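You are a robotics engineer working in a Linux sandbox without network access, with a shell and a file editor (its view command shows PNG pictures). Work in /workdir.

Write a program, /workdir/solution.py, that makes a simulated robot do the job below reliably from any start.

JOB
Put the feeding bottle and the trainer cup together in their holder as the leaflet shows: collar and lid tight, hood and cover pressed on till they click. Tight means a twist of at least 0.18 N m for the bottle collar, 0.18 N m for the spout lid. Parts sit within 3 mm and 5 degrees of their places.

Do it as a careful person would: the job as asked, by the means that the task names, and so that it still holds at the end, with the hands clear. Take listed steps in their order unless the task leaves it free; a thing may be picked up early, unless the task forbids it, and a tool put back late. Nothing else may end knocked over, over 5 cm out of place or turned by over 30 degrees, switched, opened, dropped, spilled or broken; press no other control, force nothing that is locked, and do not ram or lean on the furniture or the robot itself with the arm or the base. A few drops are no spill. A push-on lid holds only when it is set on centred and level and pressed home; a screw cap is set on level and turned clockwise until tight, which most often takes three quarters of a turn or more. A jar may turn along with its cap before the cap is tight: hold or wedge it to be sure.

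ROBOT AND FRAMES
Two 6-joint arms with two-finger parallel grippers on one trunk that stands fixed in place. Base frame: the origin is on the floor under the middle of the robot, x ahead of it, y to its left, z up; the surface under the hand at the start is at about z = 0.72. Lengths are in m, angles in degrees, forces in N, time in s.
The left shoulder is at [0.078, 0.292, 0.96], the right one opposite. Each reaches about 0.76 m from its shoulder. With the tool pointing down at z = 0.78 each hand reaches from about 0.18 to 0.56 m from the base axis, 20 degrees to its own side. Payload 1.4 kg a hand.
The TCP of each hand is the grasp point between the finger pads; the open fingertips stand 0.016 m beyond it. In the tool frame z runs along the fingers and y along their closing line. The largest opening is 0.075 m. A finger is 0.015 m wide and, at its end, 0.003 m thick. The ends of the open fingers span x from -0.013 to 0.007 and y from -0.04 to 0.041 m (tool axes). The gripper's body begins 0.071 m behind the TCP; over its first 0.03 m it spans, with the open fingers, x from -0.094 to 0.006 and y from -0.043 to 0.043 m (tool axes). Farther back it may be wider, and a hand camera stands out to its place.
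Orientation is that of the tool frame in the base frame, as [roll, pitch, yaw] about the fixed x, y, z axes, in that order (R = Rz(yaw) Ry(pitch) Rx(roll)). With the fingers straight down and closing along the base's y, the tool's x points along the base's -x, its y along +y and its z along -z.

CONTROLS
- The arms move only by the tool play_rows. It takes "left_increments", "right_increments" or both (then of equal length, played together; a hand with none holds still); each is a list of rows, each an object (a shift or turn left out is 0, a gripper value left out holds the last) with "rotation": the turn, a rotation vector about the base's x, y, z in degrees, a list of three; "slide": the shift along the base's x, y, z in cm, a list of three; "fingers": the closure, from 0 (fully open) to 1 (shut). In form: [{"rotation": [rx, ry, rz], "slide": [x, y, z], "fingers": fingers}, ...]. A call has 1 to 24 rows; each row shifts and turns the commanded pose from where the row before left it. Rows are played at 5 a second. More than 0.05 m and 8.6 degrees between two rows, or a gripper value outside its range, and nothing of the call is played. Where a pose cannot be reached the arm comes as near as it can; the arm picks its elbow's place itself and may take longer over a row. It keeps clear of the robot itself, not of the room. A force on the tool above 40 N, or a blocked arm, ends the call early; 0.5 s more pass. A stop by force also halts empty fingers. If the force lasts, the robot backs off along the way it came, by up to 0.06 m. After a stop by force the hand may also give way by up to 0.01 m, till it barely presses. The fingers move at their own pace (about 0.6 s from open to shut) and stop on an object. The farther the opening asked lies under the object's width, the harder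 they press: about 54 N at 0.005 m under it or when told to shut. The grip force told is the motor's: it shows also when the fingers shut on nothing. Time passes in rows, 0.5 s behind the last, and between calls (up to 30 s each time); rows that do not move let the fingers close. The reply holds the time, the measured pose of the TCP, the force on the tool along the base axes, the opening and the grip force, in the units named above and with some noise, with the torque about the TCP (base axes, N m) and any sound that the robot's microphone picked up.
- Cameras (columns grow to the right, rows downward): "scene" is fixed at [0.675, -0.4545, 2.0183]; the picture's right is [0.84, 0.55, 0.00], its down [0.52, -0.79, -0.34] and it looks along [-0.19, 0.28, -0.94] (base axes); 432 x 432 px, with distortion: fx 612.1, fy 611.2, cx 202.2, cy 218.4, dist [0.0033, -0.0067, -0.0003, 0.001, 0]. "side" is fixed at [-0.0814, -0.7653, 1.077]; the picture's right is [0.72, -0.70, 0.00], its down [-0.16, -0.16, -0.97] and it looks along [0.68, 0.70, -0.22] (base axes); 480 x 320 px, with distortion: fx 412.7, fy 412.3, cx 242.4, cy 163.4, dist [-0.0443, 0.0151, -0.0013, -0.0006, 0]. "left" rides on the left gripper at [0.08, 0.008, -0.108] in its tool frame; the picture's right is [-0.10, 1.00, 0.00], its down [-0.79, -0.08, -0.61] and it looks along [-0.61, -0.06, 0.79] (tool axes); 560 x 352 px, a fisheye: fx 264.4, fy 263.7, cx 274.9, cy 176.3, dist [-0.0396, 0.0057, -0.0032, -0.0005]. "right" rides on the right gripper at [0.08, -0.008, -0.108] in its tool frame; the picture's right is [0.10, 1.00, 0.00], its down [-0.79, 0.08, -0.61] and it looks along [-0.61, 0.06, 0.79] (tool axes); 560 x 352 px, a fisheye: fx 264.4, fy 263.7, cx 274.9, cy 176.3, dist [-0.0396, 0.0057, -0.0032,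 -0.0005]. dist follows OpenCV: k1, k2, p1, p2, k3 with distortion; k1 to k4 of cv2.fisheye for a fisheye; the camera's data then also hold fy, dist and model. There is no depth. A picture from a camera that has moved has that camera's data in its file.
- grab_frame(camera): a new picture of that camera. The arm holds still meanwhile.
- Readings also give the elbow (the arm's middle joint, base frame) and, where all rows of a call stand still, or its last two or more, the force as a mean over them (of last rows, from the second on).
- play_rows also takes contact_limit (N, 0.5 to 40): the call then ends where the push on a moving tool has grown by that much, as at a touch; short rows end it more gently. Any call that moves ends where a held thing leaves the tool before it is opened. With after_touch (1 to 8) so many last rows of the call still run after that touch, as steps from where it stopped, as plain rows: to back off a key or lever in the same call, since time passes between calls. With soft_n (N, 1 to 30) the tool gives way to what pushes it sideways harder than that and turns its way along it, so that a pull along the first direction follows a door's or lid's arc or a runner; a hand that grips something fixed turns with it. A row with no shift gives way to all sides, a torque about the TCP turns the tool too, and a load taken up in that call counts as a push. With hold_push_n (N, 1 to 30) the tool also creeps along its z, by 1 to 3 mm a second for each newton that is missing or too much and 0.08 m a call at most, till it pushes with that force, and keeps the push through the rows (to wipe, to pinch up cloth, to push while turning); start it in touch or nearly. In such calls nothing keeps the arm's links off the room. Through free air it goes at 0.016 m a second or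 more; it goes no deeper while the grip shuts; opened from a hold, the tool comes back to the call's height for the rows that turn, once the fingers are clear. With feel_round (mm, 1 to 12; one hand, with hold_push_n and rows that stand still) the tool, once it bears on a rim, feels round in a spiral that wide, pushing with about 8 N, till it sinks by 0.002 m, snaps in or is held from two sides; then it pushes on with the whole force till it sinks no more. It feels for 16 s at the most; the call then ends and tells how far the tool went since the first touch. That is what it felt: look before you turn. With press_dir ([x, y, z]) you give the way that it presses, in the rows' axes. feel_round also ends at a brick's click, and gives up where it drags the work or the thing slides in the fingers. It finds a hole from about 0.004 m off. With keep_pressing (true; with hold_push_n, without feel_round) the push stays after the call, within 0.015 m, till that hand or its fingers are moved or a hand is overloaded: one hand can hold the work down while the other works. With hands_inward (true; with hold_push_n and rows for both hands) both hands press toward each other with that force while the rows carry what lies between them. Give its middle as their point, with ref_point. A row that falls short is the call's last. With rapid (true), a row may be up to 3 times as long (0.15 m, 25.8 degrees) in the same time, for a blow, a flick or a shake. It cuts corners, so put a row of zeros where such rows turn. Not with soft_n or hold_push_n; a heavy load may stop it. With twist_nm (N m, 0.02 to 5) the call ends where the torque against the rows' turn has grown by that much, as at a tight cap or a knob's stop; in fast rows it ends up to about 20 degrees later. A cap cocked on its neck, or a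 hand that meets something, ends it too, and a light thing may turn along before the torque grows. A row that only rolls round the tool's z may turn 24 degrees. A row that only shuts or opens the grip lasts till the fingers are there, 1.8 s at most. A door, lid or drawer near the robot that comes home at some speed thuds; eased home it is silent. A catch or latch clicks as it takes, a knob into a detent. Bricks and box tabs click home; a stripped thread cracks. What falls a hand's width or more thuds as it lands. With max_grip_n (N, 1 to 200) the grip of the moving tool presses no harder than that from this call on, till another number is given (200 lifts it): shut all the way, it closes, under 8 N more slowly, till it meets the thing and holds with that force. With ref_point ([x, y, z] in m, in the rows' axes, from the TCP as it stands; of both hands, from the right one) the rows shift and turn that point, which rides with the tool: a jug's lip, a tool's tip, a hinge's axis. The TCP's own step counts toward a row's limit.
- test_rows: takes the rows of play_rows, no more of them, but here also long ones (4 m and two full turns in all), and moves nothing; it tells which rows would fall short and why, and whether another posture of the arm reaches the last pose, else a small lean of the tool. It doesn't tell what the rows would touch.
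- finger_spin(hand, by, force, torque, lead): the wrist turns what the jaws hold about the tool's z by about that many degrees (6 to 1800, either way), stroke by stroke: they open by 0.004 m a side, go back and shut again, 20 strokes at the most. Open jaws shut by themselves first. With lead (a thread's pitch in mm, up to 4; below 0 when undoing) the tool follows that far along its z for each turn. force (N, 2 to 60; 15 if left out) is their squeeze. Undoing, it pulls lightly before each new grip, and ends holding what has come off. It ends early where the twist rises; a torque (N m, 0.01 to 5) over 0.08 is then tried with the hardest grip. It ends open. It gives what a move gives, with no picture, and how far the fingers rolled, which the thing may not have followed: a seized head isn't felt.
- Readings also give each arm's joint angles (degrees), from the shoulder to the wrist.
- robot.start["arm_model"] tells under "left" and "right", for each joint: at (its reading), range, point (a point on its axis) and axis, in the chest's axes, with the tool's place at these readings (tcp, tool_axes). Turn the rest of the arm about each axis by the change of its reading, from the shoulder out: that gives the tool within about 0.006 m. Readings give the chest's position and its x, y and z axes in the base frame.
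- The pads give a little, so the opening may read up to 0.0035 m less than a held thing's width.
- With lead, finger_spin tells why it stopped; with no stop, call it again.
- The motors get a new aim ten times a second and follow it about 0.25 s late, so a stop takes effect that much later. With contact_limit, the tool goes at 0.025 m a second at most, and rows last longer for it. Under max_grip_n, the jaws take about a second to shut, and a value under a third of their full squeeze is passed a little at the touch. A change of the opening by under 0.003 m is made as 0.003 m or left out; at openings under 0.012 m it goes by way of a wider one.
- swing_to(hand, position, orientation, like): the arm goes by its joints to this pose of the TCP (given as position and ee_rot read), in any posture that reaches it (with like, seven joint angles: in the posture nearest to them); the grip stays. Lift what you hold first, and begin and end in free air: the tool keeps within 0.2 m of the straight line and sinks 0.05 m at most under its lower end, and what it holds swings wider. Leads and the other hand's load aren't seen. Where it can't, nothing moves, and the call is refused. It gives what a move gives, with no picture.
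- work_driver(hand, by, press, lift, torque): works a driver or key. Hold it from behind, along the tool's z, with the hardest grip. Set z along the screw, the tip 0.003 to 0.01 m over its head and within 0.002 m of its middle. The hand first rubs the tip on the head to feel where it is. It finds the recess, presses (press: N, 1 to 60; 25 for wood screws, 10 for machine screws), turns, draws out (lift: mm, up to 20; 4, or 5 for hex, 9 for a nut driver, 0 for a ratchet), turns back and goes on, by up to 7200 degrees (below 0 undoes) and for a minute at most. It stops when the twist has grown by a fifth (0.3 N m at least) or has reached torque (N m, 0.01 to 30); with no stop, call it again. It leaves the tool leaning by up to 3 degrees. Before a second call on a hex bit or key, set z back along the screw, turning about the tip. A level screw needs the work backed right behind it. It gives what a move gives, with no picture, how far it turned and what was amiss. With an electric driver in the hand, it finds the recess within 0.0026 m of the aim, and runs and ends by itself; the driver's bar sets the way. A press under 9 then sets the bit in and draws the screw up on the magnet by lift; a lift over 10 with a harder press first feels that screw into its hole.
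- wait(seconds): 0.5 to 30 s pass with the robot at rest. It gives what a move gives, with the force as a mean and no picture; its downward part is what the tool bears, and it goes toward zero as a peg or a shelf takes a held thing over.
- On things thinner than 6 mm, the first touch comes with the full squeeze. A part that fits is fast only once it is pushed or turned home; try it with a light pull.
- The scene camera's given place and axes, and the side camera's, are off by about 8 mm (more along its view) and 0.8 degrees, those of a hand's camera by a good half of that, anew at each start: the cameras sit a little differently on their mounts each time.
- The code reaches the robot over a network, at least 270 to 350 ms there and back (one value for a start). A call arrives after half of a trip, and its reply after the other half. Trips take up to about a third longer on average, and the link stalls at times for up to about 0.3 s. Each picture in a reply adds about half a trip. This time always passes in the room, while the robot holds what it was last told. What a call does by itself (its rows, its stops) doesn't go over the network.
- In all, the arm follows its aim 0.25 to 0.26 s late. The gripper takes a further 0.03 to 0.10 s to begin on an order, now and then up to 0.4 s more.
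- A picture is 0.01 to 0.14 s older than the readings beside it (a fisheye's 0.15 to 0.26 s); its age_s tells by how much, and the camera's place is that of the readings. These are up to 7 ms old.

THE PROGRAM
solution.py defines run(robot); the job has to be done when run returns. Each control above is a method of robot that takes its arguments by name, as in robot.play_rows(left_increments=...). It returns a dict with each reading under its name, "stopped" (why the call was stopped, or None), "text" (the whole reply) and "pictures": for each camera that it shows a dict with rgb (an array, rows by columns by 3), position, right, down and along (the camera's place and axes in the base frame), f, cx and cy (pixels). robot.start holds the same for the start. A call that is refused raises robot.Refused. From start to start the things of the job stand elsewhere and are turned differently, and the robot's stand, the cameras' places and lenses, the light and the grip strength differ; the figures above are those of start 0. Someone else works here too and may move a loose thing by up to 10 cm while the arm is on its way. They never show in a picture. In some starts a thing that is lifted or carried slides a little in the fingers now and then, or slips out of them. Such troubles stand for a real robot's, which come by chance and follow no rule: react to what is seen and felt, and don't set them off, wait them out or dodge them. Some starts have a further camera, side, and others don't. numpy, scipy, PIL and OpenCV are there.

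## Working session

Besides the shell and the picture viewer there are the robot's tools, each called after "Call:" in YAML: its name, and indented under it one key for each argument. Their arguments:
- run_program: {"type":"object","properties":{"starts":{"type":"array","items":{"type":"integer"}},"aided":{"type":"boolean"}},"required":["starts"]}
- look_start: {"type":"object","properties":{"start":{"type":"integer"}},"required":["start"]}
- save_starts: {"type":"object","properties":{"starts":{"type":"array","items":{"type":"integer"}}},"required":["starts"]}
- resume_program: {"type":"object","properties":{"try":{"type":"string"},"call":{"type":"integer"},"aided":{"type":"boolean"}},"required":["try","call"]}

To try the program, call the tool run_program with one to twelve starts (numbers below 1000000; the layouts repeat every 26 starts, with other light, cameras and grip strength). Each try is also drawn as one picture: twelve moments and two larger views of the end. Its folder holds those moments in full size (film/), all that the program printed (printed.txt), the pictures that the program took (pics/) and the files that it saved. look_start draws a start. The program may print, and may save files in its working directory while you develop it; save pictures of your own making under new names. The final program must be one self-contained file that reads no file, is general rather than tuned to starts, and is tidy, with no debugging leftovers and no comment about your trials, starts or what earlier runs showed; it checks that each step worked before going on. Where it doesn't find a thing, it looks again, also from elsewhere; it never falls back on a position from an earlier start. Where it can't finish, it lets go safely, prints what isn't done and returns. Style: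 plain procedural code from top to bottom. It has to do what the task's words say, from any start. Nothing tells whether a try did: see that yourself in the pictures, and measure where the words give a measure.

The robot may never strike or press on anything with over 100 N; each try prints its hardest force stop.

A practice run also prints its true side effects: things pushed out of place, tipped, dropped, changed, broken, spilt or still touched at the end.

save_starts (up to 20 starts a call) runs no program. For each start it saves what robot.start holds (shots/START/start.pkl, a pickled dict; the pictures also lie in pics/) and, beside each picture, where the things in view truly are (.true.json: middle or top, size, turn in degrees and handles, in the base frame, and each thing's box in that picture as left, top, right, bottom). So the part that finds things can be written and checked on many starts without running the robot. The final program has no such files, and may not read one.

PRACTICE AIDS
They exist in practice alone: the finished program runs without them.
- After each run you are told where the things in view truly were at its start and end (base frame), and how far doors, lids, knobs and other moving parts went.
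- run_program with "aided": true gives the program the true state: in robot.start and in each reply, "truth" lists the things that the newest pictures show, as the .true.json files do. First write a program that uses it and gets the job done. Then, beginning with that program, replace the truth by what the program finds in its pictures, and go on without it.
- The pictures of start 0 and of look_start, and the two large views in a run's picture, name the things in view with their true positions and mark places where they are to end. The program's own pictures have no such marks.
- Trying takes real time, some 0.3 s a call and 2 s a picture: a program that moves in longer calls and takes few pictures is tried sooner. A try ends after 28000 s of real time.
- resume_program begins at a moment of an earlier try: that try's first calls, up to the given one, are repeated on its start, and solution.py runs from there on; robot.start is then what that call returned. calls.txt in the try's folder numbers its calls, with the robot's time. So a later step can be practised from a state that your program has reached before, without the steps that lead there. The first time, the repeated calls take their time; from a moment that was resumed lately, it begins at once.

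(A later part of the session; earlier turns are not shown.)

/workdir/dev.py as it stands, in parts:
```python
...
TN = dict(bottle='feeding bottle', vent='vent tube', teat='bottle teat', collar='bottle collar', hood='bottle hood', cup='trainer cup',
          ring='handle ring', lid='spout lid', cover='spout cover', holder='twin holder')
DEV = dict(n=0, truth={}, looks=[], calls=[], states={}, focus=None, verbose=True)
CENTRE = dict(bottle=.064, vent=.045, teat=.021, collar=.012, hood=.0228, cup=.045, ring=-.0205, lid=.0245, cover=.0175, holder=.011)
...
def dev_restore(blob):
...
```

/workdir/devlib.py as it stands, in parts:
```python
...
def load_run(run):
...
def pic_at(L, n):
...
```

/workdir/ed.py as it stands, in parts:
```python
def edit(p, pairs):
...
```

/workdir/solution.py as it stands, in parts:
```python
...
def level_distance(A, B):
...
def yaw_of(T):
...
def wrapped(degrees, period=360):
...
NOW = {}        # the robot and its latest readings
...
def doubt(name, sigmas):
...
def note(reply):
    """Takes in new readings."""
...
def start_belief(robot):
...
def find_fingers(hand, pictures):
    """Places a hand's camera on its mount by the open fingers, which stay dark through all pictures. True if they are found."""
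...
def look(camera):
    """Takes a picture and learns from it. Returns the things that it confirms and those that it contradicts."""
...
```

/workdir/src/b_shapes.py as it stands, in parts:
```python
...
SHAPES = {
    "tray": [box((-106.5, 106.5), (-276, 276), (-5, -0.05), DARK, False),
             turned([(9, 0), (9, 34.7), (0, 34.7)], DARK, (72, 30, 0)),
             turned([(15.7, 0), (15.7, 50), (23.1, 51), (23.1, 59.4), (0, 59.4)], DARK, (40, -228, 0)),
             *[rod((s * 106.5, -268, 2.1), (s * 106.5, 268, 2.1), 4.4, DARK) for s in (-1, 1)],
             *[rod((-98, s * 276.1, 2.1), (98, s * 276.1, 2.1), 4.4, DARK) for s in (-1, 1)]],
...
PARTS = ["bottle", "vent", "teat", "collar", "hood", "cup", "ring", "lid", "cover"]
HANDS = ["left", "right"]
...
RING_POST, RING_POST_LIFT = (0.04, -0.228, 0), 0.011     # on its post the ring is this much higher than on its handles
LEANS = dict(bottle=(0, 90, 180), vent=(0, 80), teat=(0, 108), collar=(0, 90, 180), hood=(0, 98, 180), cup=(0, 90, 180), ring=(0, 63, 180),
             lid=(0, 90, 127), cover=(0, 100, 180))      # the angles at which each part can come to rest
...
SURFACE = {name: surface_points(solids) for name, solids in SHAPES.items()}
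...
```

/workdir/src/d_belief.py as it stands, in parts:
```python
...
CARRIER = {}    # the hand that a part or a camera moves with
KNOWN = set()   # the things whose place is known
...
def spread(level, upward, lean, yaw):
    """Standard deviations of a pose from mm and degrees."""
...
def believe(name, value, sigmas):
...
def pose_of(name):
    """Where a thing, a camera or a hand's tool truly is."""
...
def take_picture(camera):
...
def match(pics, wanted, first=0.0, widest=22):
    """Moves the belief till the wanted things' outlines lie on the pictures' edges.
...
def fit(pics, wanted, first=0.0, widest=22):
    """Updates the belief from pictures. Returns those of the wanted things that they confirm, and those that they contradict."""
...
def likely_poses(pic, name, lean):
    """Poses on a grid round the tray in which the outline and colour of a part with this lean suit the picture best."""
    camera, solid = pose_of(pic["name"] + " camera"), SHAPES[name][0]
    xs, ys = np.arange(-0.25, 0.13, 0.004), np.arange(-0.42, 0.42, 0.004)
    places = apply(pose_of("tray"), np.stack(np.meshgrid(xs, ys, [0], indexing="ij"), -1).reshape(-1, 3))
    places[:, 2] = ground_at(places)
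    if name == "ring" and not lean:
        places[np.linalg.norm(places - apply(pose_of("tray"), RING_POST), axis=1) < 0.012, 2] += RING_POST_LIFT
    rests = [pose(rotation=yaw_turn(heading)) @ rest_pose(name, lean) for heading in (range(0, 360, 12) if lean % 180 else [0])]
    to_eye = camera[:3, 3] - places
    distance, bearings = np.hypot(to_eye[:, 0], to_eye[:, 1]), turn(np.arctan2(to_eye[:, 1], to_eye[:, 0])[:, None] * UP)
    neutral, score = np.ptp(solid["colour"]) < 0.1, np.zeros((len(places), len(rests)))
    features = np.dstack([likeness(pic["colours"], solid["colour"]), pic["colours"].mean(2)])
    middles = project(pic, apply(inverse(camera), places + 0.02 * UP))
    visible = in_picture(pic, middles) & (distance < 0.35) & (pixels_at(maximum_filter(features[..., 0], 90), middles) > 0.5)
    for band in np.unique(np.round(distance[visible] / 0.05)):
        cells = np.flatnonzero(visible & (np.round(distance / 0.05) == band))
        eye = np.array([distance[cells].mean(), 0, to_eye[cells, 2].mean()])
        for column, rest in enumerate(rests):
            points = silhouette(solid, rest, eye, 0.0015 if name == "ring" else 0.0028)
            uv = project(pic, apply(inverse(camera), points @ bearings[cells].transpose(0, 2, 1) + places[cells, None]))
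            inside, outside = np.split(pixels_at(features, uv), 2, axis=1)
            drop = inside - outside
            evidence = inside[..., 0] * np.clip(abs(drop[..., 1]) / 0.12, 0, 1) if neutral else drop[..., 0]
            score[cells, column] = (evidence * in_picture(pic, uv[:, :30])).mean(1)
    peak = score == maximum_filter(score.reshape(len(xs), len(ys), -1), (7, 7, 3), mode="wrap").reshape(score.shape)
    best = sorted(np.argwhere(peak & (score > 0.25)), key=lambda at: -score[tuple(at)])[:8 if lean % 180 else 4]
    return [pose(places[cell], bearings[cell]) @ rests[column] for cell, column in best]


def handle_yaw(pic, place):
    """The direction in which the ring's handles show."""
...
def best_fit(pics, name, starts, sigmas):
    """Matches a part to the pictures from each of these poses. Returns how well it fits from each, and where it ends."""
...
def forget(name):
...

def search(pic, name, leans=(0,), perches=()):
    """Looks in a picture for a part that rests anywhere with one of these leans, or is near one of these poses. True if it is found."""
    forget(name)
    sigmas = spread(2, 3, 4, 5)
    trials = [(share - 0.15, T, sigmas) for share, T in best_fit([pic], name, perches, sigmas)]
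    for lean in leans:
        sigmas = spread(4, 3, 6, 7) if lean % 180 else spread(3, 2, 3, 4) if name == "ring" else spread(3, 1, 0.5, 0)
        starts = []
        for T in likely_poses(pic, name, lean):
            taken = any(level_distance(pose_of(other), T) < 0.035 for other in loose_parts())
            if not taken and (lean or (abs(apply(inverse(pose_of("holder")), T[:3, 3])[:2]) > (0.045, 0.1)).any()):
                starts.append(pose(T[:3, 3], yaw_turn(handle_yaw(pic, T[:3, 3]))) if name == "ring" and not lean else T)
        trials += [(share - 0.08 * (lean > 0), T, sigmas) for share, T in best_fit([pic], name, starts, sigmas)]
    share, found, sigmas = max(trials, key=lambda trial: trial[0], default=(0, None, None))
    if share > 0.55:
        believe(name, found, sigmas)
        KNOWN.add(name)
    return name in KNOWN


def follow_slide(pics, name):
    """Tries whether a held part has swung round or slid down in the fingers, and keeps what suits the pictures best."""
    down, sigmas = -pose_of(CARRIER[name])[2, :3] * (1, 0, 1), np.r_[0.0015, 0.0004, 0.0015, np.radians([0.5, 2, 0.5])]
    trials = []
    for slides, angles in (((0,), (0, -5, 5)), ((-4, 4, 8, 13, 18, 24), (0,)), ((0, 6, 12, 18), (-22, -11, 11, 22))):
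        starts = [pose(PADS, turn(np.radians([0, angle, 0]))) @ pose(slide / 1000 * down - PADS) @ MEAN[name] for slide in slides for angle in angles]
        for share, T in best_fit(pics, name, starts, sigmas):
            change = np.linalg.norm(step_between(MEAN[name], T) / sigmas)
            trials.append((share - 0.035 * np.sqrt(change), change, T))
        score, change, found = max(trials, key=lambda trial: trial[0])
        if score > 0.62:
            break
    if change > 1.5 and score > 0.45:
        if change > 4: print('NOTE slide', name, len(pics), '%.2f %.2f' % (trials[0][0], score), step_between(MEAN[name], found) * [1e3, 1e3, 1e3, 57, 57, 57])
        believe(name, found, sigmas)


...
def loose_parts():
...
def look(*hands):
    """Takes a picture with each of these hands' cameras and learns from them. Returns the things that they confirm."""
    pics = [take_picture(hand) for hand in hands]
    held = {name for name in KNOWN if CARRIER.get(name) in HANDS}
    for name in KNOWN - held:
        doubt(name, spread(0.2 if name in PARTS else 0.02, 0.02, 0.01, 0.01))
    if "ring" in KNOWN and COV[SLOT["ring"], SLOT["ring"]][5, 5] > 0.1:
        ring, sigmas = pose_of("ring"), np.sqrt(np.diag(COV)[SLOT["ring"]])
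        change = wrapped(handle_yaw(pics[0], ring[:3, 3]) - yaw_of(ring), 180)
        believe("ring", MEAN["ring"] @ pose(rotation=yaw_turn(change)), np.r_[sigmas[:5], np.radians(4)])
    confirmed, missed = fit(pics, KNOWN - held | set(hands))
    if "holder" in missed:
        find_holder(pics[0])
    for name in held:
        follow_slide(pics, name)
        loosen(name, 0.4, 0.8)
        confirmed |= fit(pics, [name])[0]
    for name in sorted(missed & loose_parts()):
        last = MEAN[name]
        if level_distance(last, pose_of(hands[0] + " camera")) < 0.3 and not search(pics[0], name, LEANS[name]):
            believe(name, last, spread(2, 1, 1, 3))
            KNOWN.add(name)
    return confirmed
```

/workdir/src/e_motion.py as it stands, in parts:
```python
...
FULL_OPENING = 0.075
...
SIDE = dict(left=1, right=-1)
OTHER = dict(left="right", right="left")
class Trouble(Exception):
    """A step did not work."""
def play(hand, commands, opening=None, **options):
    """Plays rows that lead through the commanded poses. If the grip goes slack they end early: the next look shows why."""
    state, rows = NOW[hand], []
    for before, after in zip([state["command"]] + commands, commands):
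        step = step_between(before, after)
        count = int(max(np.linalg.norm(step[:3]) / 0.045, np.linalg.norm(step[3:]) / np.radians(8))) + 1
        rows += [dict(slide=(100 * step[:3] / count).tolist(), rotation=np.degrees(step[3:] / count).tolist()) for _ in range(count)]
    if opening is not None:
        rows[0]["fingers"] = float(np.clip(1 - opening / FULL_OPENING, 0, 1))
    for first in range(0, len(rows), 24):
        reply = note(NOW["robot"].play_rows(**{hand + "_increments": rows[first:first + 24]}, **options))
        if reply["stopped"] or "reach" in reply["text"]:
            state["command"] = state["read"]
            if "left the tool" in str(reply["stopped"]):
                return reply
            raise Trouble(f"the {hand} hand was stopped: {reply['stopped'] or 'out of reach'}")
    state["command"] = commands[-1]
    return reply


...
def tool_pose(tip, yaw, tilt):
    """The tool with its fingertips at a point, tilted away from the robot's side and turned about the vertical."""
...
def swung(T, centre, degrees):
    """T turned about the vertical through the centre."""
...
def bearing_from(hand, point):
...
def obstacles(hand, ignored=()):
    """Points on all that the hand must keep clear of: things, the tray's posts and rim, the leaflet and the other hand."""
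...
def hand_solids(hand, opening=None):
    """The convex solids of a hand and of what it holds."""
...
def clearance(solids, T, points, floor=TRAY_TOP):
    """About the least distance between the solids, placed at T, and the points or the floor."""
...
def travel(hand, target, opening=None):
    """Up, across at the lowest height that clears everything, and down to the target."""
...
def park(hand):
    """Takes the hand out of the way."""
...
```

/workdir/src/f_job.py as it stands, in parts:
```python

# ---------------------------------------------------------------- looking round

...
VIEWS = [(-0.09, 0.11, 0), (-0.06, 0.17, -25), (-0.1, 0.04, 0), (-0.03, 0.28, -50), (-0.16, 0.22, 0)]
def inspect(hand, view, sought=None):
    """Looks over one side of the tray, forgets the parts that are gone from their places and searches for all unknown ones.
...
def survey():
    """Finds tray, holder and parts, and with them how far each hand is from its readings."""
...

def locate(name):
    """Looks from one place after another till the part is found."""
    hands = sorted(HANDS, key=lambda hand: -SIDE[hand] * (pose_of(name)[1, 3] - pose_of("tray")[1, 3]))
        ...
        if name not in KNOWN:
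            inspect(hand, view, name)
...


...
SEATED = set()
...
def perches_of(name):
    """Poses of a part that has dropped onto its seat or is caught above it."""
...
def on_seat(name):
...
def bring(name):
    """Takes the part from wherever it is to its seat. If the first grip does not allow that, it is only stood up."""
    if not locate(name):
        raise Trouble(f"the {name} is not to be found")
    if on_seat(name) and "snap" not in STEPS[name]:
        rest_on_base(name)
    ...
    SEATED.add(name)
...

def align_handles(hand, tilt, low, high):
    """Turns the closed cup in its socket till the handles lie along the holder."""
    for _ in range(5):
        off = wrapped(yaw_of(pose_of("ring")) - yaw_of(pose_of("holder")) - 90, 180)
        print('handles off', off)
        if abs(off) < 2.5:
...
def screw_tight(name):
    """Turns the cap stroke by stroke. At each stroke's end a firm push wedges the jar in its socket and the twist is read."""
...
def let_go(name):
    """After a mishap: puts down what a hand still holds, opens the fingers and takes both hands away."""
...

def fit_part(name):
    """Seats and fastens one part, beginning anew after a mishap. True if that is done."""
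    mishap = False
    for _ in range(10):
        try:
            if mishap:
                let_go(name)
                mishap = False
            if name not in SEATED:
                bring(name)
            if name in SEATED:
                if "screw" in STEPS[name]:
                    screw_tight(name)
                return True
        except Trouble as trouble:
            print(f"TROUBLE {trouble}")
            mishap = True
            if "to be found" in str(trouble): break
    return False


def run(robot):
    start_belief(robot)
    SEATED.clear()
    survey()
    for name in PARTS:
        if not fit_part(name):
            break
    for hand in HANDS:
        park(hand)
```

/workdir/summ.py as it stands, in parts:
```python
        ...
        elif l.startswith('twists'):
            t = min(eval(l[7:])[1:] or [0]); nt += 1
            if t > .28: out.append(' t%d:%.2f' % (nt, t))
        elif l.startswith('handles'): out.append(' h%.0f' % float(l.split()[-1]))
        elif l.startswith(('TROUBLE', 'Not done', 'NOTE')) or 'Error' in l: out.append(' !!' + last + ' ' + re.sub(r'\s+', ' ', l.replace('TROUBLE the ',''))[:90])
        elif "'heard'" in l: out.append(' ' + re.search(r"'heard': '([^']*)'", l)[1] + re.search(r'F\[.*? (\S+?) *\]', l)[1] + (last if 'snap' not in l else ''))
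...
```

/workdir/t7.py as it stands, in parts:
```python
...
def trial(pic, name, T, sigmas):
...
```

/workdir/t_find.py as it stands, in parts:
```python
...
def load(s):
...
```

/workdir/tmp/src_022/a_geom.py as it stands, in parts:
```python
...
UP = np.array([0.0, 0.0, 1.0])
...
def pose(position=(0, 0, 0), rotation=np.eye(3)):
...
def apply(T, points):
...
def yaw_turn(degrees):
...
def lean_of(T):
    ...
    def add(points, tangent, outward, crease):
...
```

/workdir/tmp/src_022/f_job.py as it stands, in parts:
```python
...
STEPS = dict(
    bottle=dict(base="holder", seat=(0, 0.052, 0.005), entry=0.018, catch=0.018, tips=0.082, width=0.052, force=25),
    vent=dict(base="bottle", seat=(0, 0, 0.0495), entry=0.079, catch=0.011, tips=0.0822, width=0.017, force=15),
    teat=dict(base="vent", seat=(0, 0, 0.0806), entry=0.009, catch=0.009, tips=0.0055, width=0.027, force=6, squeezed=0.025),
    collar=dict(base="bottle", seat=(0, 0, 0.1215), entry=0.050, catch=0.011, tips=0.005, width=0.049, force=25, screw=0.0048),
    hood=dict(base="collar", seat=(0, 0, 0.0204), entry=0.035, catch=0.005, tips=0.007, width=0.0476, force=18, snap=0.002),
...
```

View /workdir/tmp/a.png

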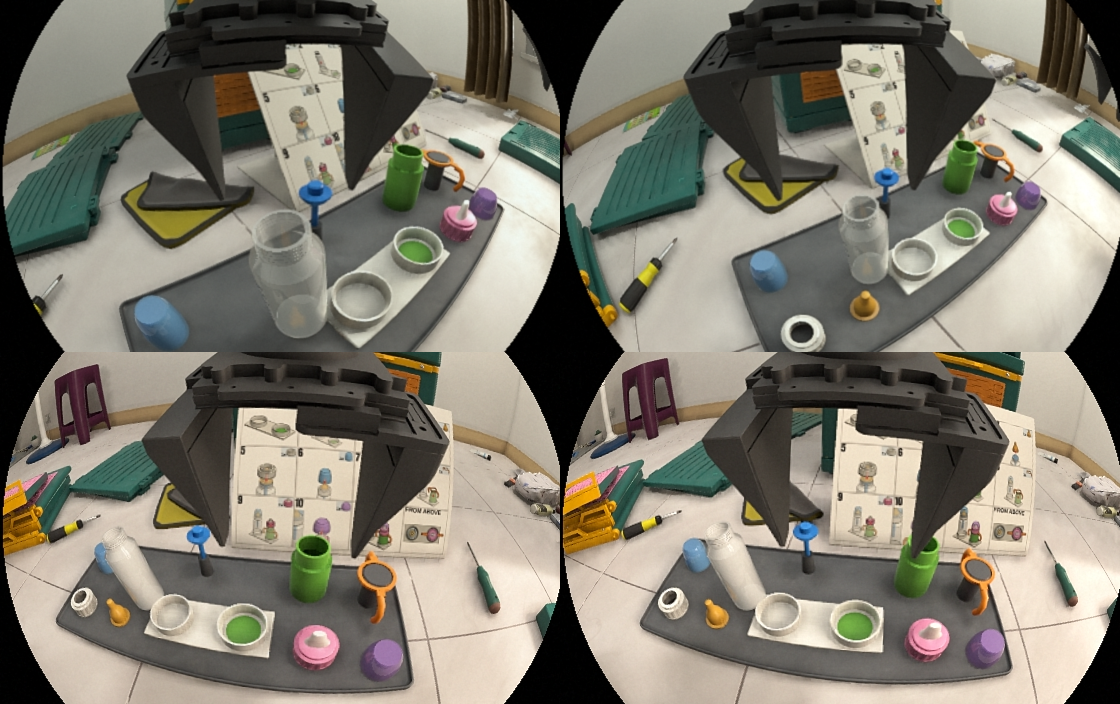

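```bash
cd /workdir; cat > /tmp/e1.py <<'E'
from ed import edit
edit('d_belief.py', [
(("def search(pic, name, leans=(0,), perches=()):", "def follow_slide("), '''def has_room(name, T):
    """Whether a part could rest at T without being inside the holder or another part."""
    on_holder = (abs(apply(inverse(pose_of("holder")) @ T, SURFACE[name])[:, :2]) < (0.037, 0.09)).all(1)
    middles = {other: apply(pose_of(other), SURFACE[other].mean(0))[:2] for other in loose_parts()}
    return on_holder.mean() < 0.2 and all(np.linalg.norm(apply(T, SURFACE[name].mean(0))[:2] - middle) > 0.03 for middle in middles.values())


def search(pic, name, leans=(0,), perches=()):
    """Looks in a picture for a part that rests anywhere with one of these leans, or is near one of these poses. True if it is found."""
    forget(name)
    sigmas = spread(2, 3, 4, 5)
    trials = [(share - 0.15, T, sigmas) for share, T in best_fit([pic], name, perches, sigmas)]
    for lean in leans:
        sigmas = spread(4, 3, 6, 7) if lean % 180 else spread(3, 2, 3, 4) if name == "ring" else spread(3, 1, 0.5, 0)
        starts = [T for T in likely_poses(pic, name, lean) if has_room(name, T)][:8 if lean % 180 else 4]
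        if name == "ring" and not lean:
            starts = [pose(T[:3, 3], yaw_turn(handle_yaw(pic, T[:3, 3]))) for T in starts]
        trials += [(share - 0.08 * (lean > 0), T, sigmas) for share, T in best_fit([pic], name, starts, sigmas)]
    share, found, sigmas = max(trials, key=lambda trial: trial[0], default=(0, None, None))
    if share > 0.55:
        believe(name, found, sigmas)
        KNOWN.add(name)
    return name in KNOWN


'''),
("key=lambda at: -score[tuple(at)])[:8 if lean % 180 else 4]", "key=lambda at: -score[tuple(at)])[:40]"),
])
edit('b_shapes.py', [("bottle=(0, 90, 180)", "bottle=(0, 6, 90, 180)"), ("cup=(0, 90, 180)", "cup=(0, 6, 90, 180)")])
E
python3 /tmp/e1.py; cat ed.py; grep -n "def follow_slide" -B4 src/d_belief.py
cat > t20.py <<'E'
# search for each part with all leans on survey looks (false-positive test) : t20.py run...
from devlib import *
DEV['verbose'] = False
for run in sys.argv[2:]:
    L = load_run(run)
    first = min(n for n in L['states'] if set(PARTS) <= set(pickle.loads(zlib.decompress(L['states'][n]))['KNOWN'])) if sys.argv[1] != 'all' else 0
    looks = [e for e in L['looks'] if e['cam'] != 'scene' and 4 < e['n'] < 26][:4]
    for e in looks:
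        T = {t['name']: t for t in e['truth']}; out = []
        for name in PARTS:
            dev_restore(L['states'][e['n']]); pic = pic_at(L, e['n'])
            if 'holder' not in KNOWN or 'twin holder' not in T: continue
            t = T.get(TN[name]); t0 = time.time()
            if sys.argv[1] == 'up': ok = search(pic, name)
            else: ok = search(pic, name, LEANS[name], perches_of(name) if STEPS[name]['base'] == 'holder' else ())
            ref = pose_of('holder')[:3, 3] + .011*UP - T['twin holder']['centre']
            if ok and t:
                err = np.linalg.norm(apply(pose_of(name), (0,0,CENTRE[name])) - ref - t['centre']) * 1000
                dl = abs(lean_of(pose_of(name)) - t['tilt'])
                out.append(f"{name}:{err:.0f}" + (f'/L{dl:.0f}' if dl > 3 else '') + ('!!!' if err > 10 or dl > 12 else ''))
            elif ok: out.append(f'{name}:FALSE')
        print(run, e['n'], e['cam'][0], *out, flush=True)
E
export OMP_NUM_THREADS=1 OPENBLAS_NUM_THREADS=1
(timeout 500 python3 t20.py up 022_start3 022_start6 022_start7 022_start14 022_start16 022_start17 > /tmp/o1 2>&1 &); timeout 500 python3 t20.py lean 022_start6 022_start14 022_start17 > /tmp/o2 2>&1; cat /tmp/o1 /tmp/o2
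```

```text
def edit(p, pairs):
    p = '/workdir/src/' + p; s = open(p).read()
    for a, b in pairs:
        if isinstance(a, tuple):
            i = s.index(a[0]); j = s.index(a[1], i) if a[1] else len(s); s = s[:i] + b + s[j:]
        else:
            assert a in s, a
            s = s.replace(a, b)
    open(p, 'w').write(s)
422-        KNOWN.add(name)
423-    return name in KNOWN
424-
425-
426:def follow_slide(pics, name):
022_start3 8 l bottle:2 vent:2 teat:2 collar:2 hood:3 lid:2
022_start3 10 l bottle:1 vent:1 teat:1 collar:3 hood:3
022_start3 13 r teat:1 cup:1 lid:1 cover:1
022_start3 15 r cup:1 ring:2 lid:1
022_start6 8 l bottle:2 vent:1 teat:2 collar:3 hood:3 cup:2 lid:2
022_start6 10 l bottle:2 vent:3 teat:1 collar:1 hood:2
022_start6 13 r vent:1 teat:1 cup:1 ring:2 lid:1 cover:2
022_start6 15 r cup:2 ring:2 lid:1
Traceback (most recent call last):
  File "/workdir/t20.py", line 5, in <module>
    L = load_run(run)
  File "/workdir/devlib.py", line 8, in load_run
    return pickle.load(open((glob.glob(f'/workdir/runs/{run}/log.pkl') or glob.glob(f'/workdir/runs/{run}*/log.pkl'))[0], 'rb'))
                            ~~~~~~~~~~~~~~~~~~~~~~~~~~~~~~~~~~~~~~~~~~~~~~~~~~~~~~~~~~~~~~~~~~~~~~~~~~~~~~~~~~~~~~~~~^^^
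IndexError: list index out of range
022_start6 8 l bottle:2 vent:1 teat:2 collar:5/L180!!! hood:3 cup:2 lid:2 cover:13/L101!!!
022_start6 10 l bottle:2 vent:3 teat:1 collar:5/L180!!! hood:2 lid:26/L122!!!
022_start6 13 r bottle:3 vent:1 teat:1 cup:1 ring:2 lid:13/L124!!! cover:2
022_start6 15 r bottle:174/L80!!! teat:25/L101!!! cup:2 ring:2 lid:1
022_start14 8 l bottle:3 vent:1 teat:2 collar:2/L180!!! hood:3 cup:3 lid:3 cover:13/L100!!!
022_start14 10 l bottle:2 vent:1 teat:2 collar:1/L180!!! hood:3 lid:18/L127!!!
022_start14 14 r bottle:12/L3!!! vent:1 teat:2 cup:2 ring:3 lid:2 cover:4
022_start14 16 r bottle:172/L80!!! collar:520/L101!!! cup:2 ring:3 lid:2
022_start17 7 l bottle:1 vent:1 teat:0 collar:4/L180!!! hood:1 cup:1 lid:1 cover:2
022_start17 10 l bottle:1 vent:1 teat:0 collar:2/L180!!! hood:1 lid:33/L94!!!
022_start17 13 r bottle:7 vent:1 teat:1 cup:1 ring:1 lid:1 cover:1
022_start17 15 r collar:518/L100!!! cup:1 ring:1 lid:1 cover:1
```

```bash
cd /workdir; cat > /tmp/e1.py <<'E'
from ed import edit
edit('d_belief.py', [
("trials += [(share - 0.08 * (lean > 0), T, sigmas)", "trials += [(share - 0.08 * (lean > 0) - 0.12 * (lean == 180), T, sigmas)"),
("not search(pics[0], name, LEANS[name]):", "not search(pics[0], name):"),
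])
edit('f_job.py', [
(("def locate(name):", "# ------"), '''def examine(name):
    """Looks at a part from close by, to tell how it stands or lies."""
    middle = apply(pose_of(name), SURFACE[name].mean(0))
    hand = "left" if middle[1] > pose_of("holder")[1, 3] else "right"
    park(OTHER[hand])
    yaw, solids, points = bearing_from(hand, middle), hand_solids(hand, FULL_OPENING), obstacles(hand)
    views = [tool_pose(middle + yaw_turn(yaw) @ (-0.015, 0, height), yaw, 20) for height in np.arange(0.09, 0.22, 0.02)]
    travel(hand, next((T for T in views if clearance(solids, T, points) > 0.03), views[-1]), FULL_OPENING)
    pic = take_picture(hand)
    fit([pic], KNOWN - {name} | {hand})
    search(pic, name, LEANS[name], perches_of(name))


def locate(name):
    """Looks from one place after another till the part is found."""
    hands = sorted(HANDS, key=lambda hand: -SIDE[hand] * (pose_of(name)[1, 3] - pose_of("tray")[1, 3]))
    for hand, view in [(hand, view) for views in (VIEWS[:2], VIEWS[2:]) for hand in hands for view in views]:
        if name not in KNOWN:
            inspect(hand, view, name)
            if name in KNOWN:
                examine(name)
    return name in KNOWN


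'''),
])
E
python3 /tmp/e1.py; cat trace.txt
cat > t21.py <<'E'
# all-lean search on the first close look of each take_hold
from devlib import *
DEV['verbose'] = False
for run in sys.argv[1:]:
    L = load_run(run); done = set(); out = []
    for l in open(glob.glob(f'runs/{run}/printed.txt')[0]):
        m = re.match(r'== #(\d+) take_hold (\w+)', l)
        if not m or m[2] in done: continue
        name = m[2]; done.add(name)
        e = next(e for e in L['looks'] if e['n'] > int(m[1]))
        T = {t['name']: t for t in e['truth']}; t = T.get(TN[name])
        dev_restore(L['states'][e['n']]); pic = pic_at(L, e['n']); was = pose_of(name)
        res = {}
        forget(name)
        for lean in LEANS[name]:
            sigmas = spread(4, 3, 6, 7) if lean % 180 else spread(3, 2, 3, 4) if name == "ring" else spread(3, 1, 0.5, 0)
            starts = [T for T in likely_poses(pic, name, lean) if has_room(name, T)][:8 if lean % 180 else 4]
            if name == "ring" and not lean: starts = [pose(T[:3, 3], yaw_turn(handle_yaw(pic, T[:3, 3]))) for T in starts]
            res[lean] = max([s for s, _ in best_fit([pic], name, starts, sigmas)], default=0)
        print(run, name, ' '.join(f'{k}:{v:.2f}' for k, v in res.items()), flush=True)
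E
export OMP_NUM_THREADS=1 OPENBLAS_NUM_THREADS=1; ls -d runs/022*
(timeout 500 python3 t21.py 022_start3 022_start14 > /tmp/o1 2>&1 &); timeout 500 python3 t21.py 022_start16 022_start15 > /tmp/o2 2>&1; sleep 5; cat /tmp/o1 /tmp/o2
```

```text
survey locate bring take_hold set_on release screw_tight press_home align_handles put_down let_go
runs/022_start1
runs/022_start10
runs/022_start13
runs/022_start14
runs/022_start16
runs/022_start17
runs/022_start2
runs/022_start3
runs/022_start5
runs/022_start6
runs/022_start8
runs/022_start9
022_start3 bottle 0:0.98 6:0.98 90:0.52 180:0.43
022_start3 vent 0:0.98 80:0.47
022_start3 teat 0:1.00 108:0.95
022_start3 collar 0:0.90 90:0.63 180:0.95
022_start3 hood 0:0.96 98:0.87 180:0.47
022_start3 cup 0:0.95 6:0.96 90:0.59 180:0.72
022_start3 ring 0:0.00 63:0.92 180:0.00
022_start14 bottle 0:0.81 6:0.82 90:0.49 180:0.41
022_start14 vent 0:0.95 80:0.42
022_start14 teat 0:1.00 108:0.95
022_start16 bottle 0:0.94 6:0.94 90:0.52 180:0.47
022_start16 vent 0:0.99 80:0.45
022_start16 teat 0:0.98 108:0.89
022_start16 collar 0:0.89 90:0.60 180:0.94
022_start16 hood 0:0.98 98:0.94 180:0.60
022_start16 cup 0:0.94 6:0.94 90:0.55 180:0.69
022_start16 ring 0:0.00 63:0.95 180:0.00
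Traceback (most recent call last):
  File "/workdir/t21.py", line 5, in <module>
    L = load_run(run); done = set(); out = []
  File "/workdir/devlib.py", line 8, in load_run
    return pickle.load(open((glob.glob(f'/workdir/runs/{run}/log.pkl') or glob.glob(f'/workdir/runs/{run}*/log.pkl'))[0], 'rb'))
                            ~~~~~~~~~~~~~~~~~~~~~~~~~~~~~~~~~~~~~~~~~~~~~~~~~~~~~~~~~~~~~~~~~~~~~~~~~~~~~~~~~~~~~~~~~^^^
IndexError: list index out of range
```

```bash
cd /workdir; cat > /tmp/e1.py <<'E'
from ed import edit
edit('d_belief.py', [
(("def search(pic, name, leans=(0,), perches=()):", "def follow_slide("), '''def candidates(pic, name, leans, perches=()):
    """Poses in which a part suits the picture: at rest anywhere with one of these leans, or near one of the perches.
    Each comes with its score, from which the less likely kinds of rest lose a little, and with its spread."""
    sigmas = spread(2, 3, 4, 5)
    trials = [(share - 0.15, T, sigmas) for share, T in best_fit([pic], name, perches, sigmas)]
    for lean in leans:
        sigmas = spread(4, 3, 6, 7) if lean % 180 else spread(3, 2, 3, 4) if name == "ring" else spread(3, 1, 0.5, 0)
        starts = [T for T in likely_poses(pic, name, lean) if has_room(name, T)][:8 if lean % 180 else 4]
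        if name == "ring" and not lean:
            starts = [pose(T[:3, 3], yaw_turn(handle_yaw(pic, T[:3, 3]))) for T in starts]
        trials += [(share - 0.08 * (lean > 0) - 0.12 * (lean == 180), T, sigmas) for share, T in best_fit([pic], name, starts, sigmas)]
    return [trial for trial in trials if trial[0] > 0.55]


def accept(name, trials):
    """Believes the best of the candidates. True if there is one."""
    if trials:
        believe(name, *max(trials, key=lambda trial: trial[0])[1:])
        KNOWN.add(name)
    return bool(trials)


def search(pic, name, leans=(0,), perches=()):
    forget(name)
    return accept(name, candidates(pic, name, leans, perches))


'''),
])
edit('f_job.py', [
(("def examine(name):", "def locate("), '''def examine(name):
    """Looks at a part closely from two sides, to tell how it stands or lies."""
    middle = apply(pose_of(name), SURFACE[name].mean(0))
    hand = "left" if middle[1] > pose_of("holder")[1, 3] else "right"
    park(OTHER[hand])
    solids, points, trials = hand_solids(hand, FULL_OPENING), obstacles(hand), []
    for yaw in bearing_from(hand, middle) + np.array([-30, 30]):
        views = [tool_pose(middle + yaw_turn(yaw) @ (-0.015, 0, height), yaw, 20) for height in np.arange(0.09, 0.22, 0.02)]
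        travel(hand, next((T for T in views if clearance(solids, T, points) > 0.03), views[-1]), FULL_OPENING)
        pic = take_picture(hand)
        forget(name)
        fit([pic], KNOWN | {hand})
        again = [(score + share, T, sigmas) for score, first, sigmas in trials for share, T in best_fit([pic], name, [first], sigmas) if share > 0.55]
        trials = again or candidates(pic, name, LEANS[name], perches_of(name))
        print('NOTE examine', name, [(round(s, 2), round(lean_of(T))) for s, T, _ in sorted(trials, key=lambda t: -t[0])[:6]])
        accept(name, trials)


'''),
])
E
python3 /tmp/e1.py
cat > s4.py <<'E'
def script():
    SEATED.update(n for n in PARTS if CARRIER.get(n) in SHAPES)
    print('SEATED', SEATED, 'KNOWN', KNOWN)
    for n in PARTS:
        if n in SEATED: continue
        if not fit_part(n): break
    DEV['verbose'] = False
    for hand in HANDS: park(hand)
E
echo "survey locate bring take_hold set_on release screw_tight press_home align_handles put_down let_go examine" > trace.txt
for r in 3 14 16; do grep -n "bring ring" runs/022_start$r/printed.txt | head -1; done;  grep -n "bring vent" runs/022_start6/printed.txt
```

```text
539:== #467 bring ring
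512:== #451 bring ring
563:== #507 bring ring
58:== #62 bring vent
194:== #186 bring vent
```

```bash
cd /workdir; python3 - <<'E'
import pickle
for r,ns in (('022_start3',(467,)),('022_start14',(451,)),('022_start16',(507,)),('022_start6',(186,))):
    L=pickle.load(open(f'runs/{r}/log.pkl','rb'))
    print(r,[n in L['states'] for n in ns])
E
sed -n '535,560p' runs/022_start3/printed.txt | cut -c1-200; sed -n '465,469p' runs/022_start3/calls.txt | cut -c1-150; python3 build.py dev s4.py 022_start3 467
```

```text
022_start3 [True]
022_start14 [True]
022_start16 [True]
022_start6 [True]
  #465 t783 r 6x cmd[ 3.   1.9 66.4] rot[ 0.6 -1.   0. ] mv[ 2.1  0.7 59.1] F[ 0.1  0.  -1.9] Tz0.04 op74.9 g0   
 #466 fit l cup true[  0. -52.   5.] yaw-105.0 tilt0 err[ 0.8 -0.5 -0.2] lean0.1 | BAD ['ring']
 #467 fit r cup true[  0. -52.   5.] yaw-105.0 tilt0 err[0.6 0.1 0. ] lean0.1 | BAD ['ring']
rest [0.5 0.1 0.2]
== #467 bring ring
== #467 locate ring
ring right 22 yaw 65 cost 3.1
== #467 take_hold ring right 20
  #468 t790 l 11x cmd[  3.6 252.4 116.2] rot[10.3  5.2 13.2] mv[  0.1 252.2 110.3] F[ 1.2 -0.7 -1.3] Tz0.06 op74.9 g0   
  #469 t791 l 1x cmd[ 3.6  1.3 -8.6] rot[0.9 1.5 0.8] mv[ 1.   0.7 -3.3] F[-1.6 -0.4  0. ] Tz-0.03 op74.9 g0   
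  #470 t792 r 1x cmd[ 1.8  1.2 17.4] rot[ 0.2 -0.4  0.1] mv[ 2.1  1.5 16.9] F[-0.1  0.5 -1.4] Tz-0.01 op74.9 g0   
  #471 t796 r 17x cmd[  69.6 -250.2  -15.1] rot[ 3.7  8.7 64.9] mv[  71.  -250.1   -2.7] F[-6.1  2.2 -0.2] Tz-0.07 op74.9 g0   
  #472 t798 r 3x cmd[ -3.1   2.7 -66. ] rot[0.1 0.4 0.4] mv[  1.1   1.2 -60.8] F[-1.5  0.5  0.8] Tz-0.01 op74.9 g0   
  #473 t800 r 3x cmd[0. 0. 0.] rot[-0.  0.  0.] mv[-0.1  0.1  0. ] F[-0.2  0.1  0.8] Tz-0.01 op74.9 g0 {'max_grip_n': 200}  
 #474 fit r ?ring true[  88.  -304.    31.5] yaw-131.0 tilt63 err[-9.3 11.2 10. ] lean2.2 | ?cup true[  0. -52.   5.] yaw-105.0 tilt0 err[0.4 0.1 0.1] lean0.0 | BAD ['ring']
TROUBLE the ring is not where it was
== #474 let_go ring
  #475 t802 l 4x cmd[-3.3 -0.6  2.4] rot[-0.3 -0.3 -0.3] mv[ 0.  -0.1  0.2] F[-0.6  0.1  0. ] Tz-0.01 op74.9 g0   
  #476 t804 r 4x cmd[ 4.  -1.6  8.2] rot[-0.2 -0.9 -0.5] mv[ 0.6 -0.4  0. ] F[ 1.9 -0.4 -0.1] Tz-0.01 op74.9 g0   
  #477 t806 r 4x cmd[ 2.  -0.2 93.9] rot[-0.1 -1.1 -0.1] mv[-0.9  0.6 83. ] F[ 0.7  0.6 -1. ] Tz0.02 op74.9 g0   
  #478 t808 r 9x cmd[-193.2  -57.9   53.5] rot[ -0.5   0.5 -23.6] mv[-186.4  -57.4   65.1] F[ 3.1 -1.6  1.6] Tz0.01 op74.9 g0   
  #479 t810 r 1x cmd[-1.6  0.4 -1.1] rot[-0.1  0.2  0.7] mv[-2.7 -0.7 -1.4] F[2.4 0.7 0.6] Tz-0.03 op74.9 g0   
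== #479 bring ring
== #479 locate ring
  #480 t814 r 15x cmd[ 62.9 245.1  -7.7] rot[ -4.2   3.4 -41.9] mv[ 55.2 242.7  -5.9] F[-2.4 -1.9 -1.4] Tz0.06 op74.9 g0   
 #481 fit r cup true[  0. -52.   5.] yaw-105.0 tilt0 err[0.4 0.2 0.1] lean0.0 | 
465 782.6 s play_rows
466 782.9 s grab_frame
467 783.9 s grab_frame
468 789.8 s play_rows
469 790.9 s play_rows
```

Call:
resume_program:
  try: "022_start3"
  call: 467
  aided: true

```text
start 3: the program ran to its end; ended at 1234 s after 264 calls; force stops 0; side effects: none; picture: runs/023_start3/film.png
truly, at the start (base frame, m): feeding bottle middle [0.534, 0.118, 0.789], turned -90.0 degrees; vent tube middle [0.554, 0.0, 0.77], turned -90.0 degrees; bottle teat middle [0.432, 0.115, 0.746], turned -90.0 degrees; trainer cup middle [0.538, -0.165, 0.77], turned -90.0 degrees; handle ring middle [0.52, -0.316, 0.746], turned -132.0 degrees; bottle collar middle [0.432, 0.198, 0.737], turned -90.0 degrees; bottle hood middle [0.534, 0.202, 0.747], turned -90.0 degrees; spout lid middle [0.432, -0.178, 0.749], turned -90.0 degrees; spout cover middle [0.414, -0.265, 0.742], turned -90.0 degrees; right pink door pivot pin middle [0.408, 0.649, 0.866], slid to -0.0 (shut 0.0, open 0.008); twin holder middle [0.452, -0.03, 0.736], turned -90.0 degrees; drying tray middle [0.482, -0.03, 0.752], turned -90.0 degrees; leaflet middle [0.714, -0.242, 0.853], turned -90.0 degrees; screwdriver middle [0.618, 0.401, 0.733], turned 42.0 degrees; loose right pink cabinet door middle [0.592, 0.677, 0.855], turned 132.0 degrees; screwdriver middle [0.58, -0.519, 0.731], turned 84.0 degrees
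truly, at the end (base frame, m): feeding bottle middle [0.453, 0.023, 0.794], turned 89.0 degrees; vent tube middle [0.453, 0.023, 0.825], turned 117.0 degrees; bottle teat middle [0.453, 0.023, 0.882], turned 73.0 degrees; trainer cup middle [0.453, -0.081, 0.775], turned 77.0 degrees; handle ring middle [0.452, -0.081, 0.777], turned 90.0 degrees; bottle collar middle [0.453, 0.023, 0.859], turned -117.0 degrees; bottle hood middle [0.453, 0.023, 0.888], turned -44.0 degrees; spout lid middle [0.453, -0.081, 0.826], turned -86.0 degrees; spout cover middle [0.453, -0.081, 0.841], turned -91.0 degrees; screwdriver middle [0.58, -0.519, 0.731], turned 84.0 degrees; leaflet middle [0.714, -0.242, 0.853], turned -90.0 degrees; drying tray middle [0.482, -0.03, 0.752], turned -90.0 degrees; twin holder middle [0.452, -0.029, 0.736], turned -91.0 degrees; loose right pink cabinet door middle [0.592, 0.677, 0.855], turned 132.0 degrees
truly, parts that move: right pink door pivot pin slides from 0 (shut) to 8 (open) mm: -0 at the start, -0 to -0 on the way, -0 at the end; left orange cabinet door turns from 0 (shut) to 150 (open) degrees: 0 at the start, 0 to 0 on the way, 0 at the end; right orange cabinet door turns from 0 (shut) to 150 (open) degrees: 0 at the start, 0 to 0 on the way, 0 at the end; left teal door pivot pin slides from 0 (shut) to 8 (open) mm: -0 at the start, -0 to -0 on the way, -0 at the end; left pink door pivot pin slides from 0 (shut) to 8 (open) mm: -0 at the start, -0 to -0 on the way, -0 at the end
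```

```bash
cd /workdir; python3 summ.py 023; grep -v "^  #" runs/023_start3/printed.txt | cut -c1-230 | head -50
```

```text
023_start3 #727  | ring r22 !!#474 ring is not where it was !!#483 NOTE examine ring [(np.float64(0.89), 63)] !!#485 NOTE examine ring [(np.float64(1.82), 64)] | ring r62. | lid r30 d-1.5/0.3. t4:0.30 t5:0.33 h30 h1 | cover r22. snap24.6
SEATED {'bottle', 'vent', 'teat', 'collar', 'hood', 'cup'} KNOWN {'cover', 'bottle', 'vent', 'teat', 'collar', 'holder', 'hood', 'ring', 'tray', 'cup', 'lid'}
== #467 bring ring
== #467 locate ring
ring right 22 yaw 65 cost 3.1
== #467 take_hold ring right 20
 #474 fit r ?ring true[  88.  -304.    31.5] yaw-131.0 tilt63 err[-9.3 11.2 10. ] lean2.2 | ?cup true[  0. -52.   5.] yaw-105.0 tilt0 err[0.4 0.1 0.1] lean0.0 | BAD ['ring']
TROUBLE the ring is not where it was
== #474 let_go ring
== #479 bring ring
== #479 locate ring
 #481 fit r cup true[  0. -52.   5.] yaw-105.0 tilt0 err[0.4 0.2 0.1] lean0.0 | 
 #481 fit r ring true[  88.  -304.    31.5] yaw-131.0 tilt63 err[ 4.   1.3 -0.2] lean63.5 | cup true[  0. -52.   5.] yaw-105.0 tilt0 err[0.5 0.3 0.2] lean0.0 | 
== #481 examine ring
 #483 fit r ?cup true[  0. -52.   5.] yaw-105.0 tilt0 err[0.4 0.3 0.2] lean0.0 | 
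NOTE examine ring [(np.float64(0.89), 63)]
 #485 fit r cup true[  0. -52.   5.] yaw-105.0 tilt0 err[0.4 0.3 0.2] lean0.0 | 
NOTE examine ring [(np.float64(1.82), 64)]
ring right 62 yaw -26 cost 8.8
== #485 take_hold ring right 20
 #488 fit r ring true[  88.  -304.    31.5] yaw-131.0 tilt63 err[ 3.8  1.7 -1.1] lean63.7 | ?cup true[  0. -52.   5.] yaw-105.0 tilt0 err[0.4 0.3 0.2] lean0.0 | 
 #490 fit r ring true[  88.  -304.    31.5] yaw-131.0 tilt63 err[ 3.8  1.7 -1. ] lean63.3 | ?cup true[  0. -52.   5.] yaw-105.0 tilt0 err[0.5 0.3 0.2] lean0.0 | 
 #495 fit r ring true[  88.  -304.    31.5] yaw-131.0 tilt63 err[ 3.9  1.7 -1. ] lean63.2 | ?cup true[  0. -52.   5.] yaw-105.0 tilt0 err[0.5 0.3 0.2] lean0.0 | 
 #497 fit r ?cup true[  0. -52.   5.] yaw-105.0 tilt0 err[0.5 0.3 0.2] lean0.0 | 
 #497 fit r ring true[  88.  -303.    31.5] yaw-134.0 tilt63 err[ 3.3  1.6 -1.4] lean63.1 | 
 #499 fit r ?cup true[  0. -52.   5.] yaw-105.0 tilt0 err[0.5 0.3 0.2] lean0.0 | 
 #499 fit r ring true[  86.  -302.    49.5] yaw-134.0 tilt64 err[ 3.5  1.1 -0.9] lean63.3 | 
== #499 set_on ring right 90
 #508 fit rl cup true[  0. -52.   5.] yaw-105.0 tilt0 err[0.2 0.3 0.1] lean0.1 | 
 #508 fit rl ring true[ -2.  -54.  152.5] yaw-91.0 tilt1 err[ 1.7  0.5 -0.1] lean0.8 | 
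 #513 fit rl cup true[  0. -52.   5.] yaw-105.0 tilt0 err[0.1 0.1 0.1] lean0.2 | 
 #513 fit rl ring true[ -2.  -52.  105.5] yaw-91.0 tilt0 err[ 0.5 -0.2  0.9] lean0.1 | 
 #517 fit rl cup true[  0. -52.   5.] yaw-105.0 tilt0 err[0.3 0.1 0.1] lean0.3 | 
 #517 fit rl ring true[  0.  -53.  100.5] yaw-91.0 tilt0 err[1.  0.6 0.1] lean0.2 | 
 #523 fit rl cup true[ -1. -52.   5.] yaw-105.0 tilt0 err[ 1.2 -0.2  0.1] lean0.3 | 
 #523 fit rl ring true[ -1.  -53.   88.5] yaw-91.0 tilt1 err[0.4 0.2 1. ] lean0.3 | 
dip -5.5 0.4
 #526 fit rl cup true[ -1. -52.   5.] yaw-105.0 tilt1 err[ 0.9 -0.6  0. ] lean0.2 | 
 #526 fit rl ring true[ -2.  -53.   77.5] yaw-91.0 tilt0 err[ 1.  -0.1  0. ] lean0.2 | 
down [1.  4.5 0.3]
== #526 release ring right
 #531 fit rl ring true[  0.  -52.   72.5] yaw-91.0 tilt0 err[0.7 0.3 0. ] lean0.8 | cup true[  0. -52.   5.] yaw-105.0 tilt0 err[ 0.7 -0.3  0.1] lean0.3 | 
rest [ 0.5 -0.5  0.8]
== #531 bring lid
== #531 locate lid
lid right 30 yaw 45 cost 1.8
== #531 take_hold lid right 25
 #537 fit r lid true[ -19.  -149.    -0.5] yaw-90.0 tilt0 err[1.5 0.2 0.3] lean0.0 | cup true[  0. -52.   5.] yaw-105.0 tilt0 err[ 0.6 -0.2  0.1] lean0.3 | 
 #539 fit r lid true[ -19.  -149.    -0.5] yaw-90.0 tilt0 err[ 1.3 -0.1  0.3] lean0.1 | ?cup true[  0. -52.   5.] yaw-105.0 tilt0 err[ 0.5 -0.1  0.1] lean0.3 | 
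 #542 fit r lid true[ -19.  -149.    -0.5] yaw-90.0 tilt0 err[ 1.2 -0.2  0.2] lean0.1 | ?cup true[  0. -52.   5.] yaw-105.0 tilt0 err[ 0.4 -0.1  0.1] lean0.3 | 
 #544 fit r ?cup true[  0. -52.   5.] yaw-105.0 tilt0 err[ 0.4 -0.2  0.1] lean0.3 | 
```

```bash
cd /workdir; cat > /tmp/e1.py <<'E'
from ed import edit
edit('e_motion.py', [
('''        reply = note(NOW["robot"].play_rows(**{hand + "_increments": rows[first:first + 24]}, **options))
''', '''        try:
            reply = note(NOW["robot"].play_rows(**{hand + "_increments": rows[first:first + 24]}, **options))
        except NOW["robot"].Refused as refusal:
            raise Trouble(f"a move of the {hand} hand was refused: {refusal}")
'''),
])
edit('f_job.py', [
('''        park(hand)
        if not find_fingers(hand, [NOW["robot"].start["pictures"][hand], take_picture(hand)]):
            raise Trouble(f"the {hand} hand's camera does not see its fingers")
''', '''        park(hand)
        pictures, parked = [NOW["robot"].start["pictures"][hand]], pose_of(hand)
        for degrees in (0, 20, -15, 35):
            travel(hand, swung(parked, parked[:3, 3], degrees * SIDE[hand]))
            pictures.append(take_picture(hand))
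            if find_fingers(hand, pictures):
                break
        else:
            raise Trouble(f"the {hand} hand's camera does not see its fingers")
'''),
('''    if not locate(name):
        raise Trouble(f"the {name} is not to be found")
''', ''),
('''def align_handles(hand, tilt, low, high):''', '''def handles_off():
    """The angle between the ring's handles and the holder's length."""
    return wrapped(yaw_of(pose_of("ring")) - yaw_of(pose_of("holder")) - 90, 180)


def align_handles(hand, tilt, low, high):'''),
('''        off = wrapped(yaw_of(pose_of("ring")) - yaw_of(pose_of("holder")) - 90, 180)
''', '''        off = handles_off()
'''),
(("def fit_part(name):", None), '''def fit_part(name):
    """Seats and fastens one part, beginning anew after a mishap. True if that is done."""
    mishap = False
    for _ in range(10):
        try:
            if mishap:
                let_go(name)
                mishap = False
            if name not in SEATED:
                if not locate(name):
                    print(f"The {name} is not to be found.")
                    return False
                bring(name)
            if name in SEATED:
                if "screw" in STEPS[name]:
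                    screw_tight(name)
                return True
        except Trouble as trouble:
            print(f"Trouble: {trouble}.")
            mishap = True
    let_go(name)
    return False


def look_over():
    """Looks at bottle and cup from both sides. Returns the parts that are not as the leaflet shows."""
    for name in PARTS:
        doubt(name, spread(0.5, 0.5, 0.5, 3))
    seen = set()
    for hand in HANDS:
        park(OTHER[hand])
        travel(hand, tool_pose(apply(pose_of("holder"), (-0.09, 0.1 * SIDE[hand], 0.19)), -25 * SIDE[hand], 25), FULL_OPENING)
        seen |= look(hand)
    amiss = [name for name in PARTS if not on_seat(name) or name in ("hood", "cover") and name not in seen]
    print('NOTE final', sorted(seen), amiss, handles_off())
    return amiss + ["ring"] * (abs(handles_off()) > 4)


def run(robot):
    start_belief(robot)
    SEATED.clear()
    to_do = list(PARTS)
    try:
        survey()
        while to_do and fit_part(to_do[0]):
            to_do.pop(0)
        to_do = to_do or look_over()
        if to_do == ["ring"] and fit_part("lid"):
            to_do = look_over()
        for hand in sorted(HANDS, key=lambda hand: level_distance(pose_of(hand), pose_of("holder"))):
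            park(hand)
    except Trouble as trouble:
        print(f"Giving up: {trouble}.")
    print("Not done: " + ", ".join(to_do) + "." if to_do else "The bottle and the cup are put together.")
'''),
])
E
python3 /tmp/e1.py
sed -i "s/l.startswith(('TROUBLE', 'Not done', 'NOTE'))/l.startswith(('Trouble', 'Not done', 'NOTE', 'Giving', 'The '))/; s/l.replace('TROUBLE the ','')/l.replace('Trouble: the ','').replace('np.float64','').replace('The bottle and the cup are put together.','OK').replace('NOTE ','')/; s/t = min(eval(l\[7:\])\[1:\] or \[0\])/t = sum(eval(l[7:]))\/3/; s/if t > .28/if t > .2/" summ.py
python3 - <<'E'
s=open('/workdir/src/f_job.py').read()
s=s.replace("print('NOTE final', sorted(seen), amiss, handles_off())","print('NOTE final', [n for n in PARTS if n not in seen], amiss, round(handles_off(), 1))")
open('/workdir/src/f_job.py','w').write(s)
E
grep -n "DEV\['verbose'\]" dev.py; python3 build.py dev; python3 -c "import ast;ast.parse(open('solution.py').read())"
```

```text
50:                if DEV['verbose'] or r['stopped'] or extra:
73:    if DEV['verbose'] and names or bad:
```

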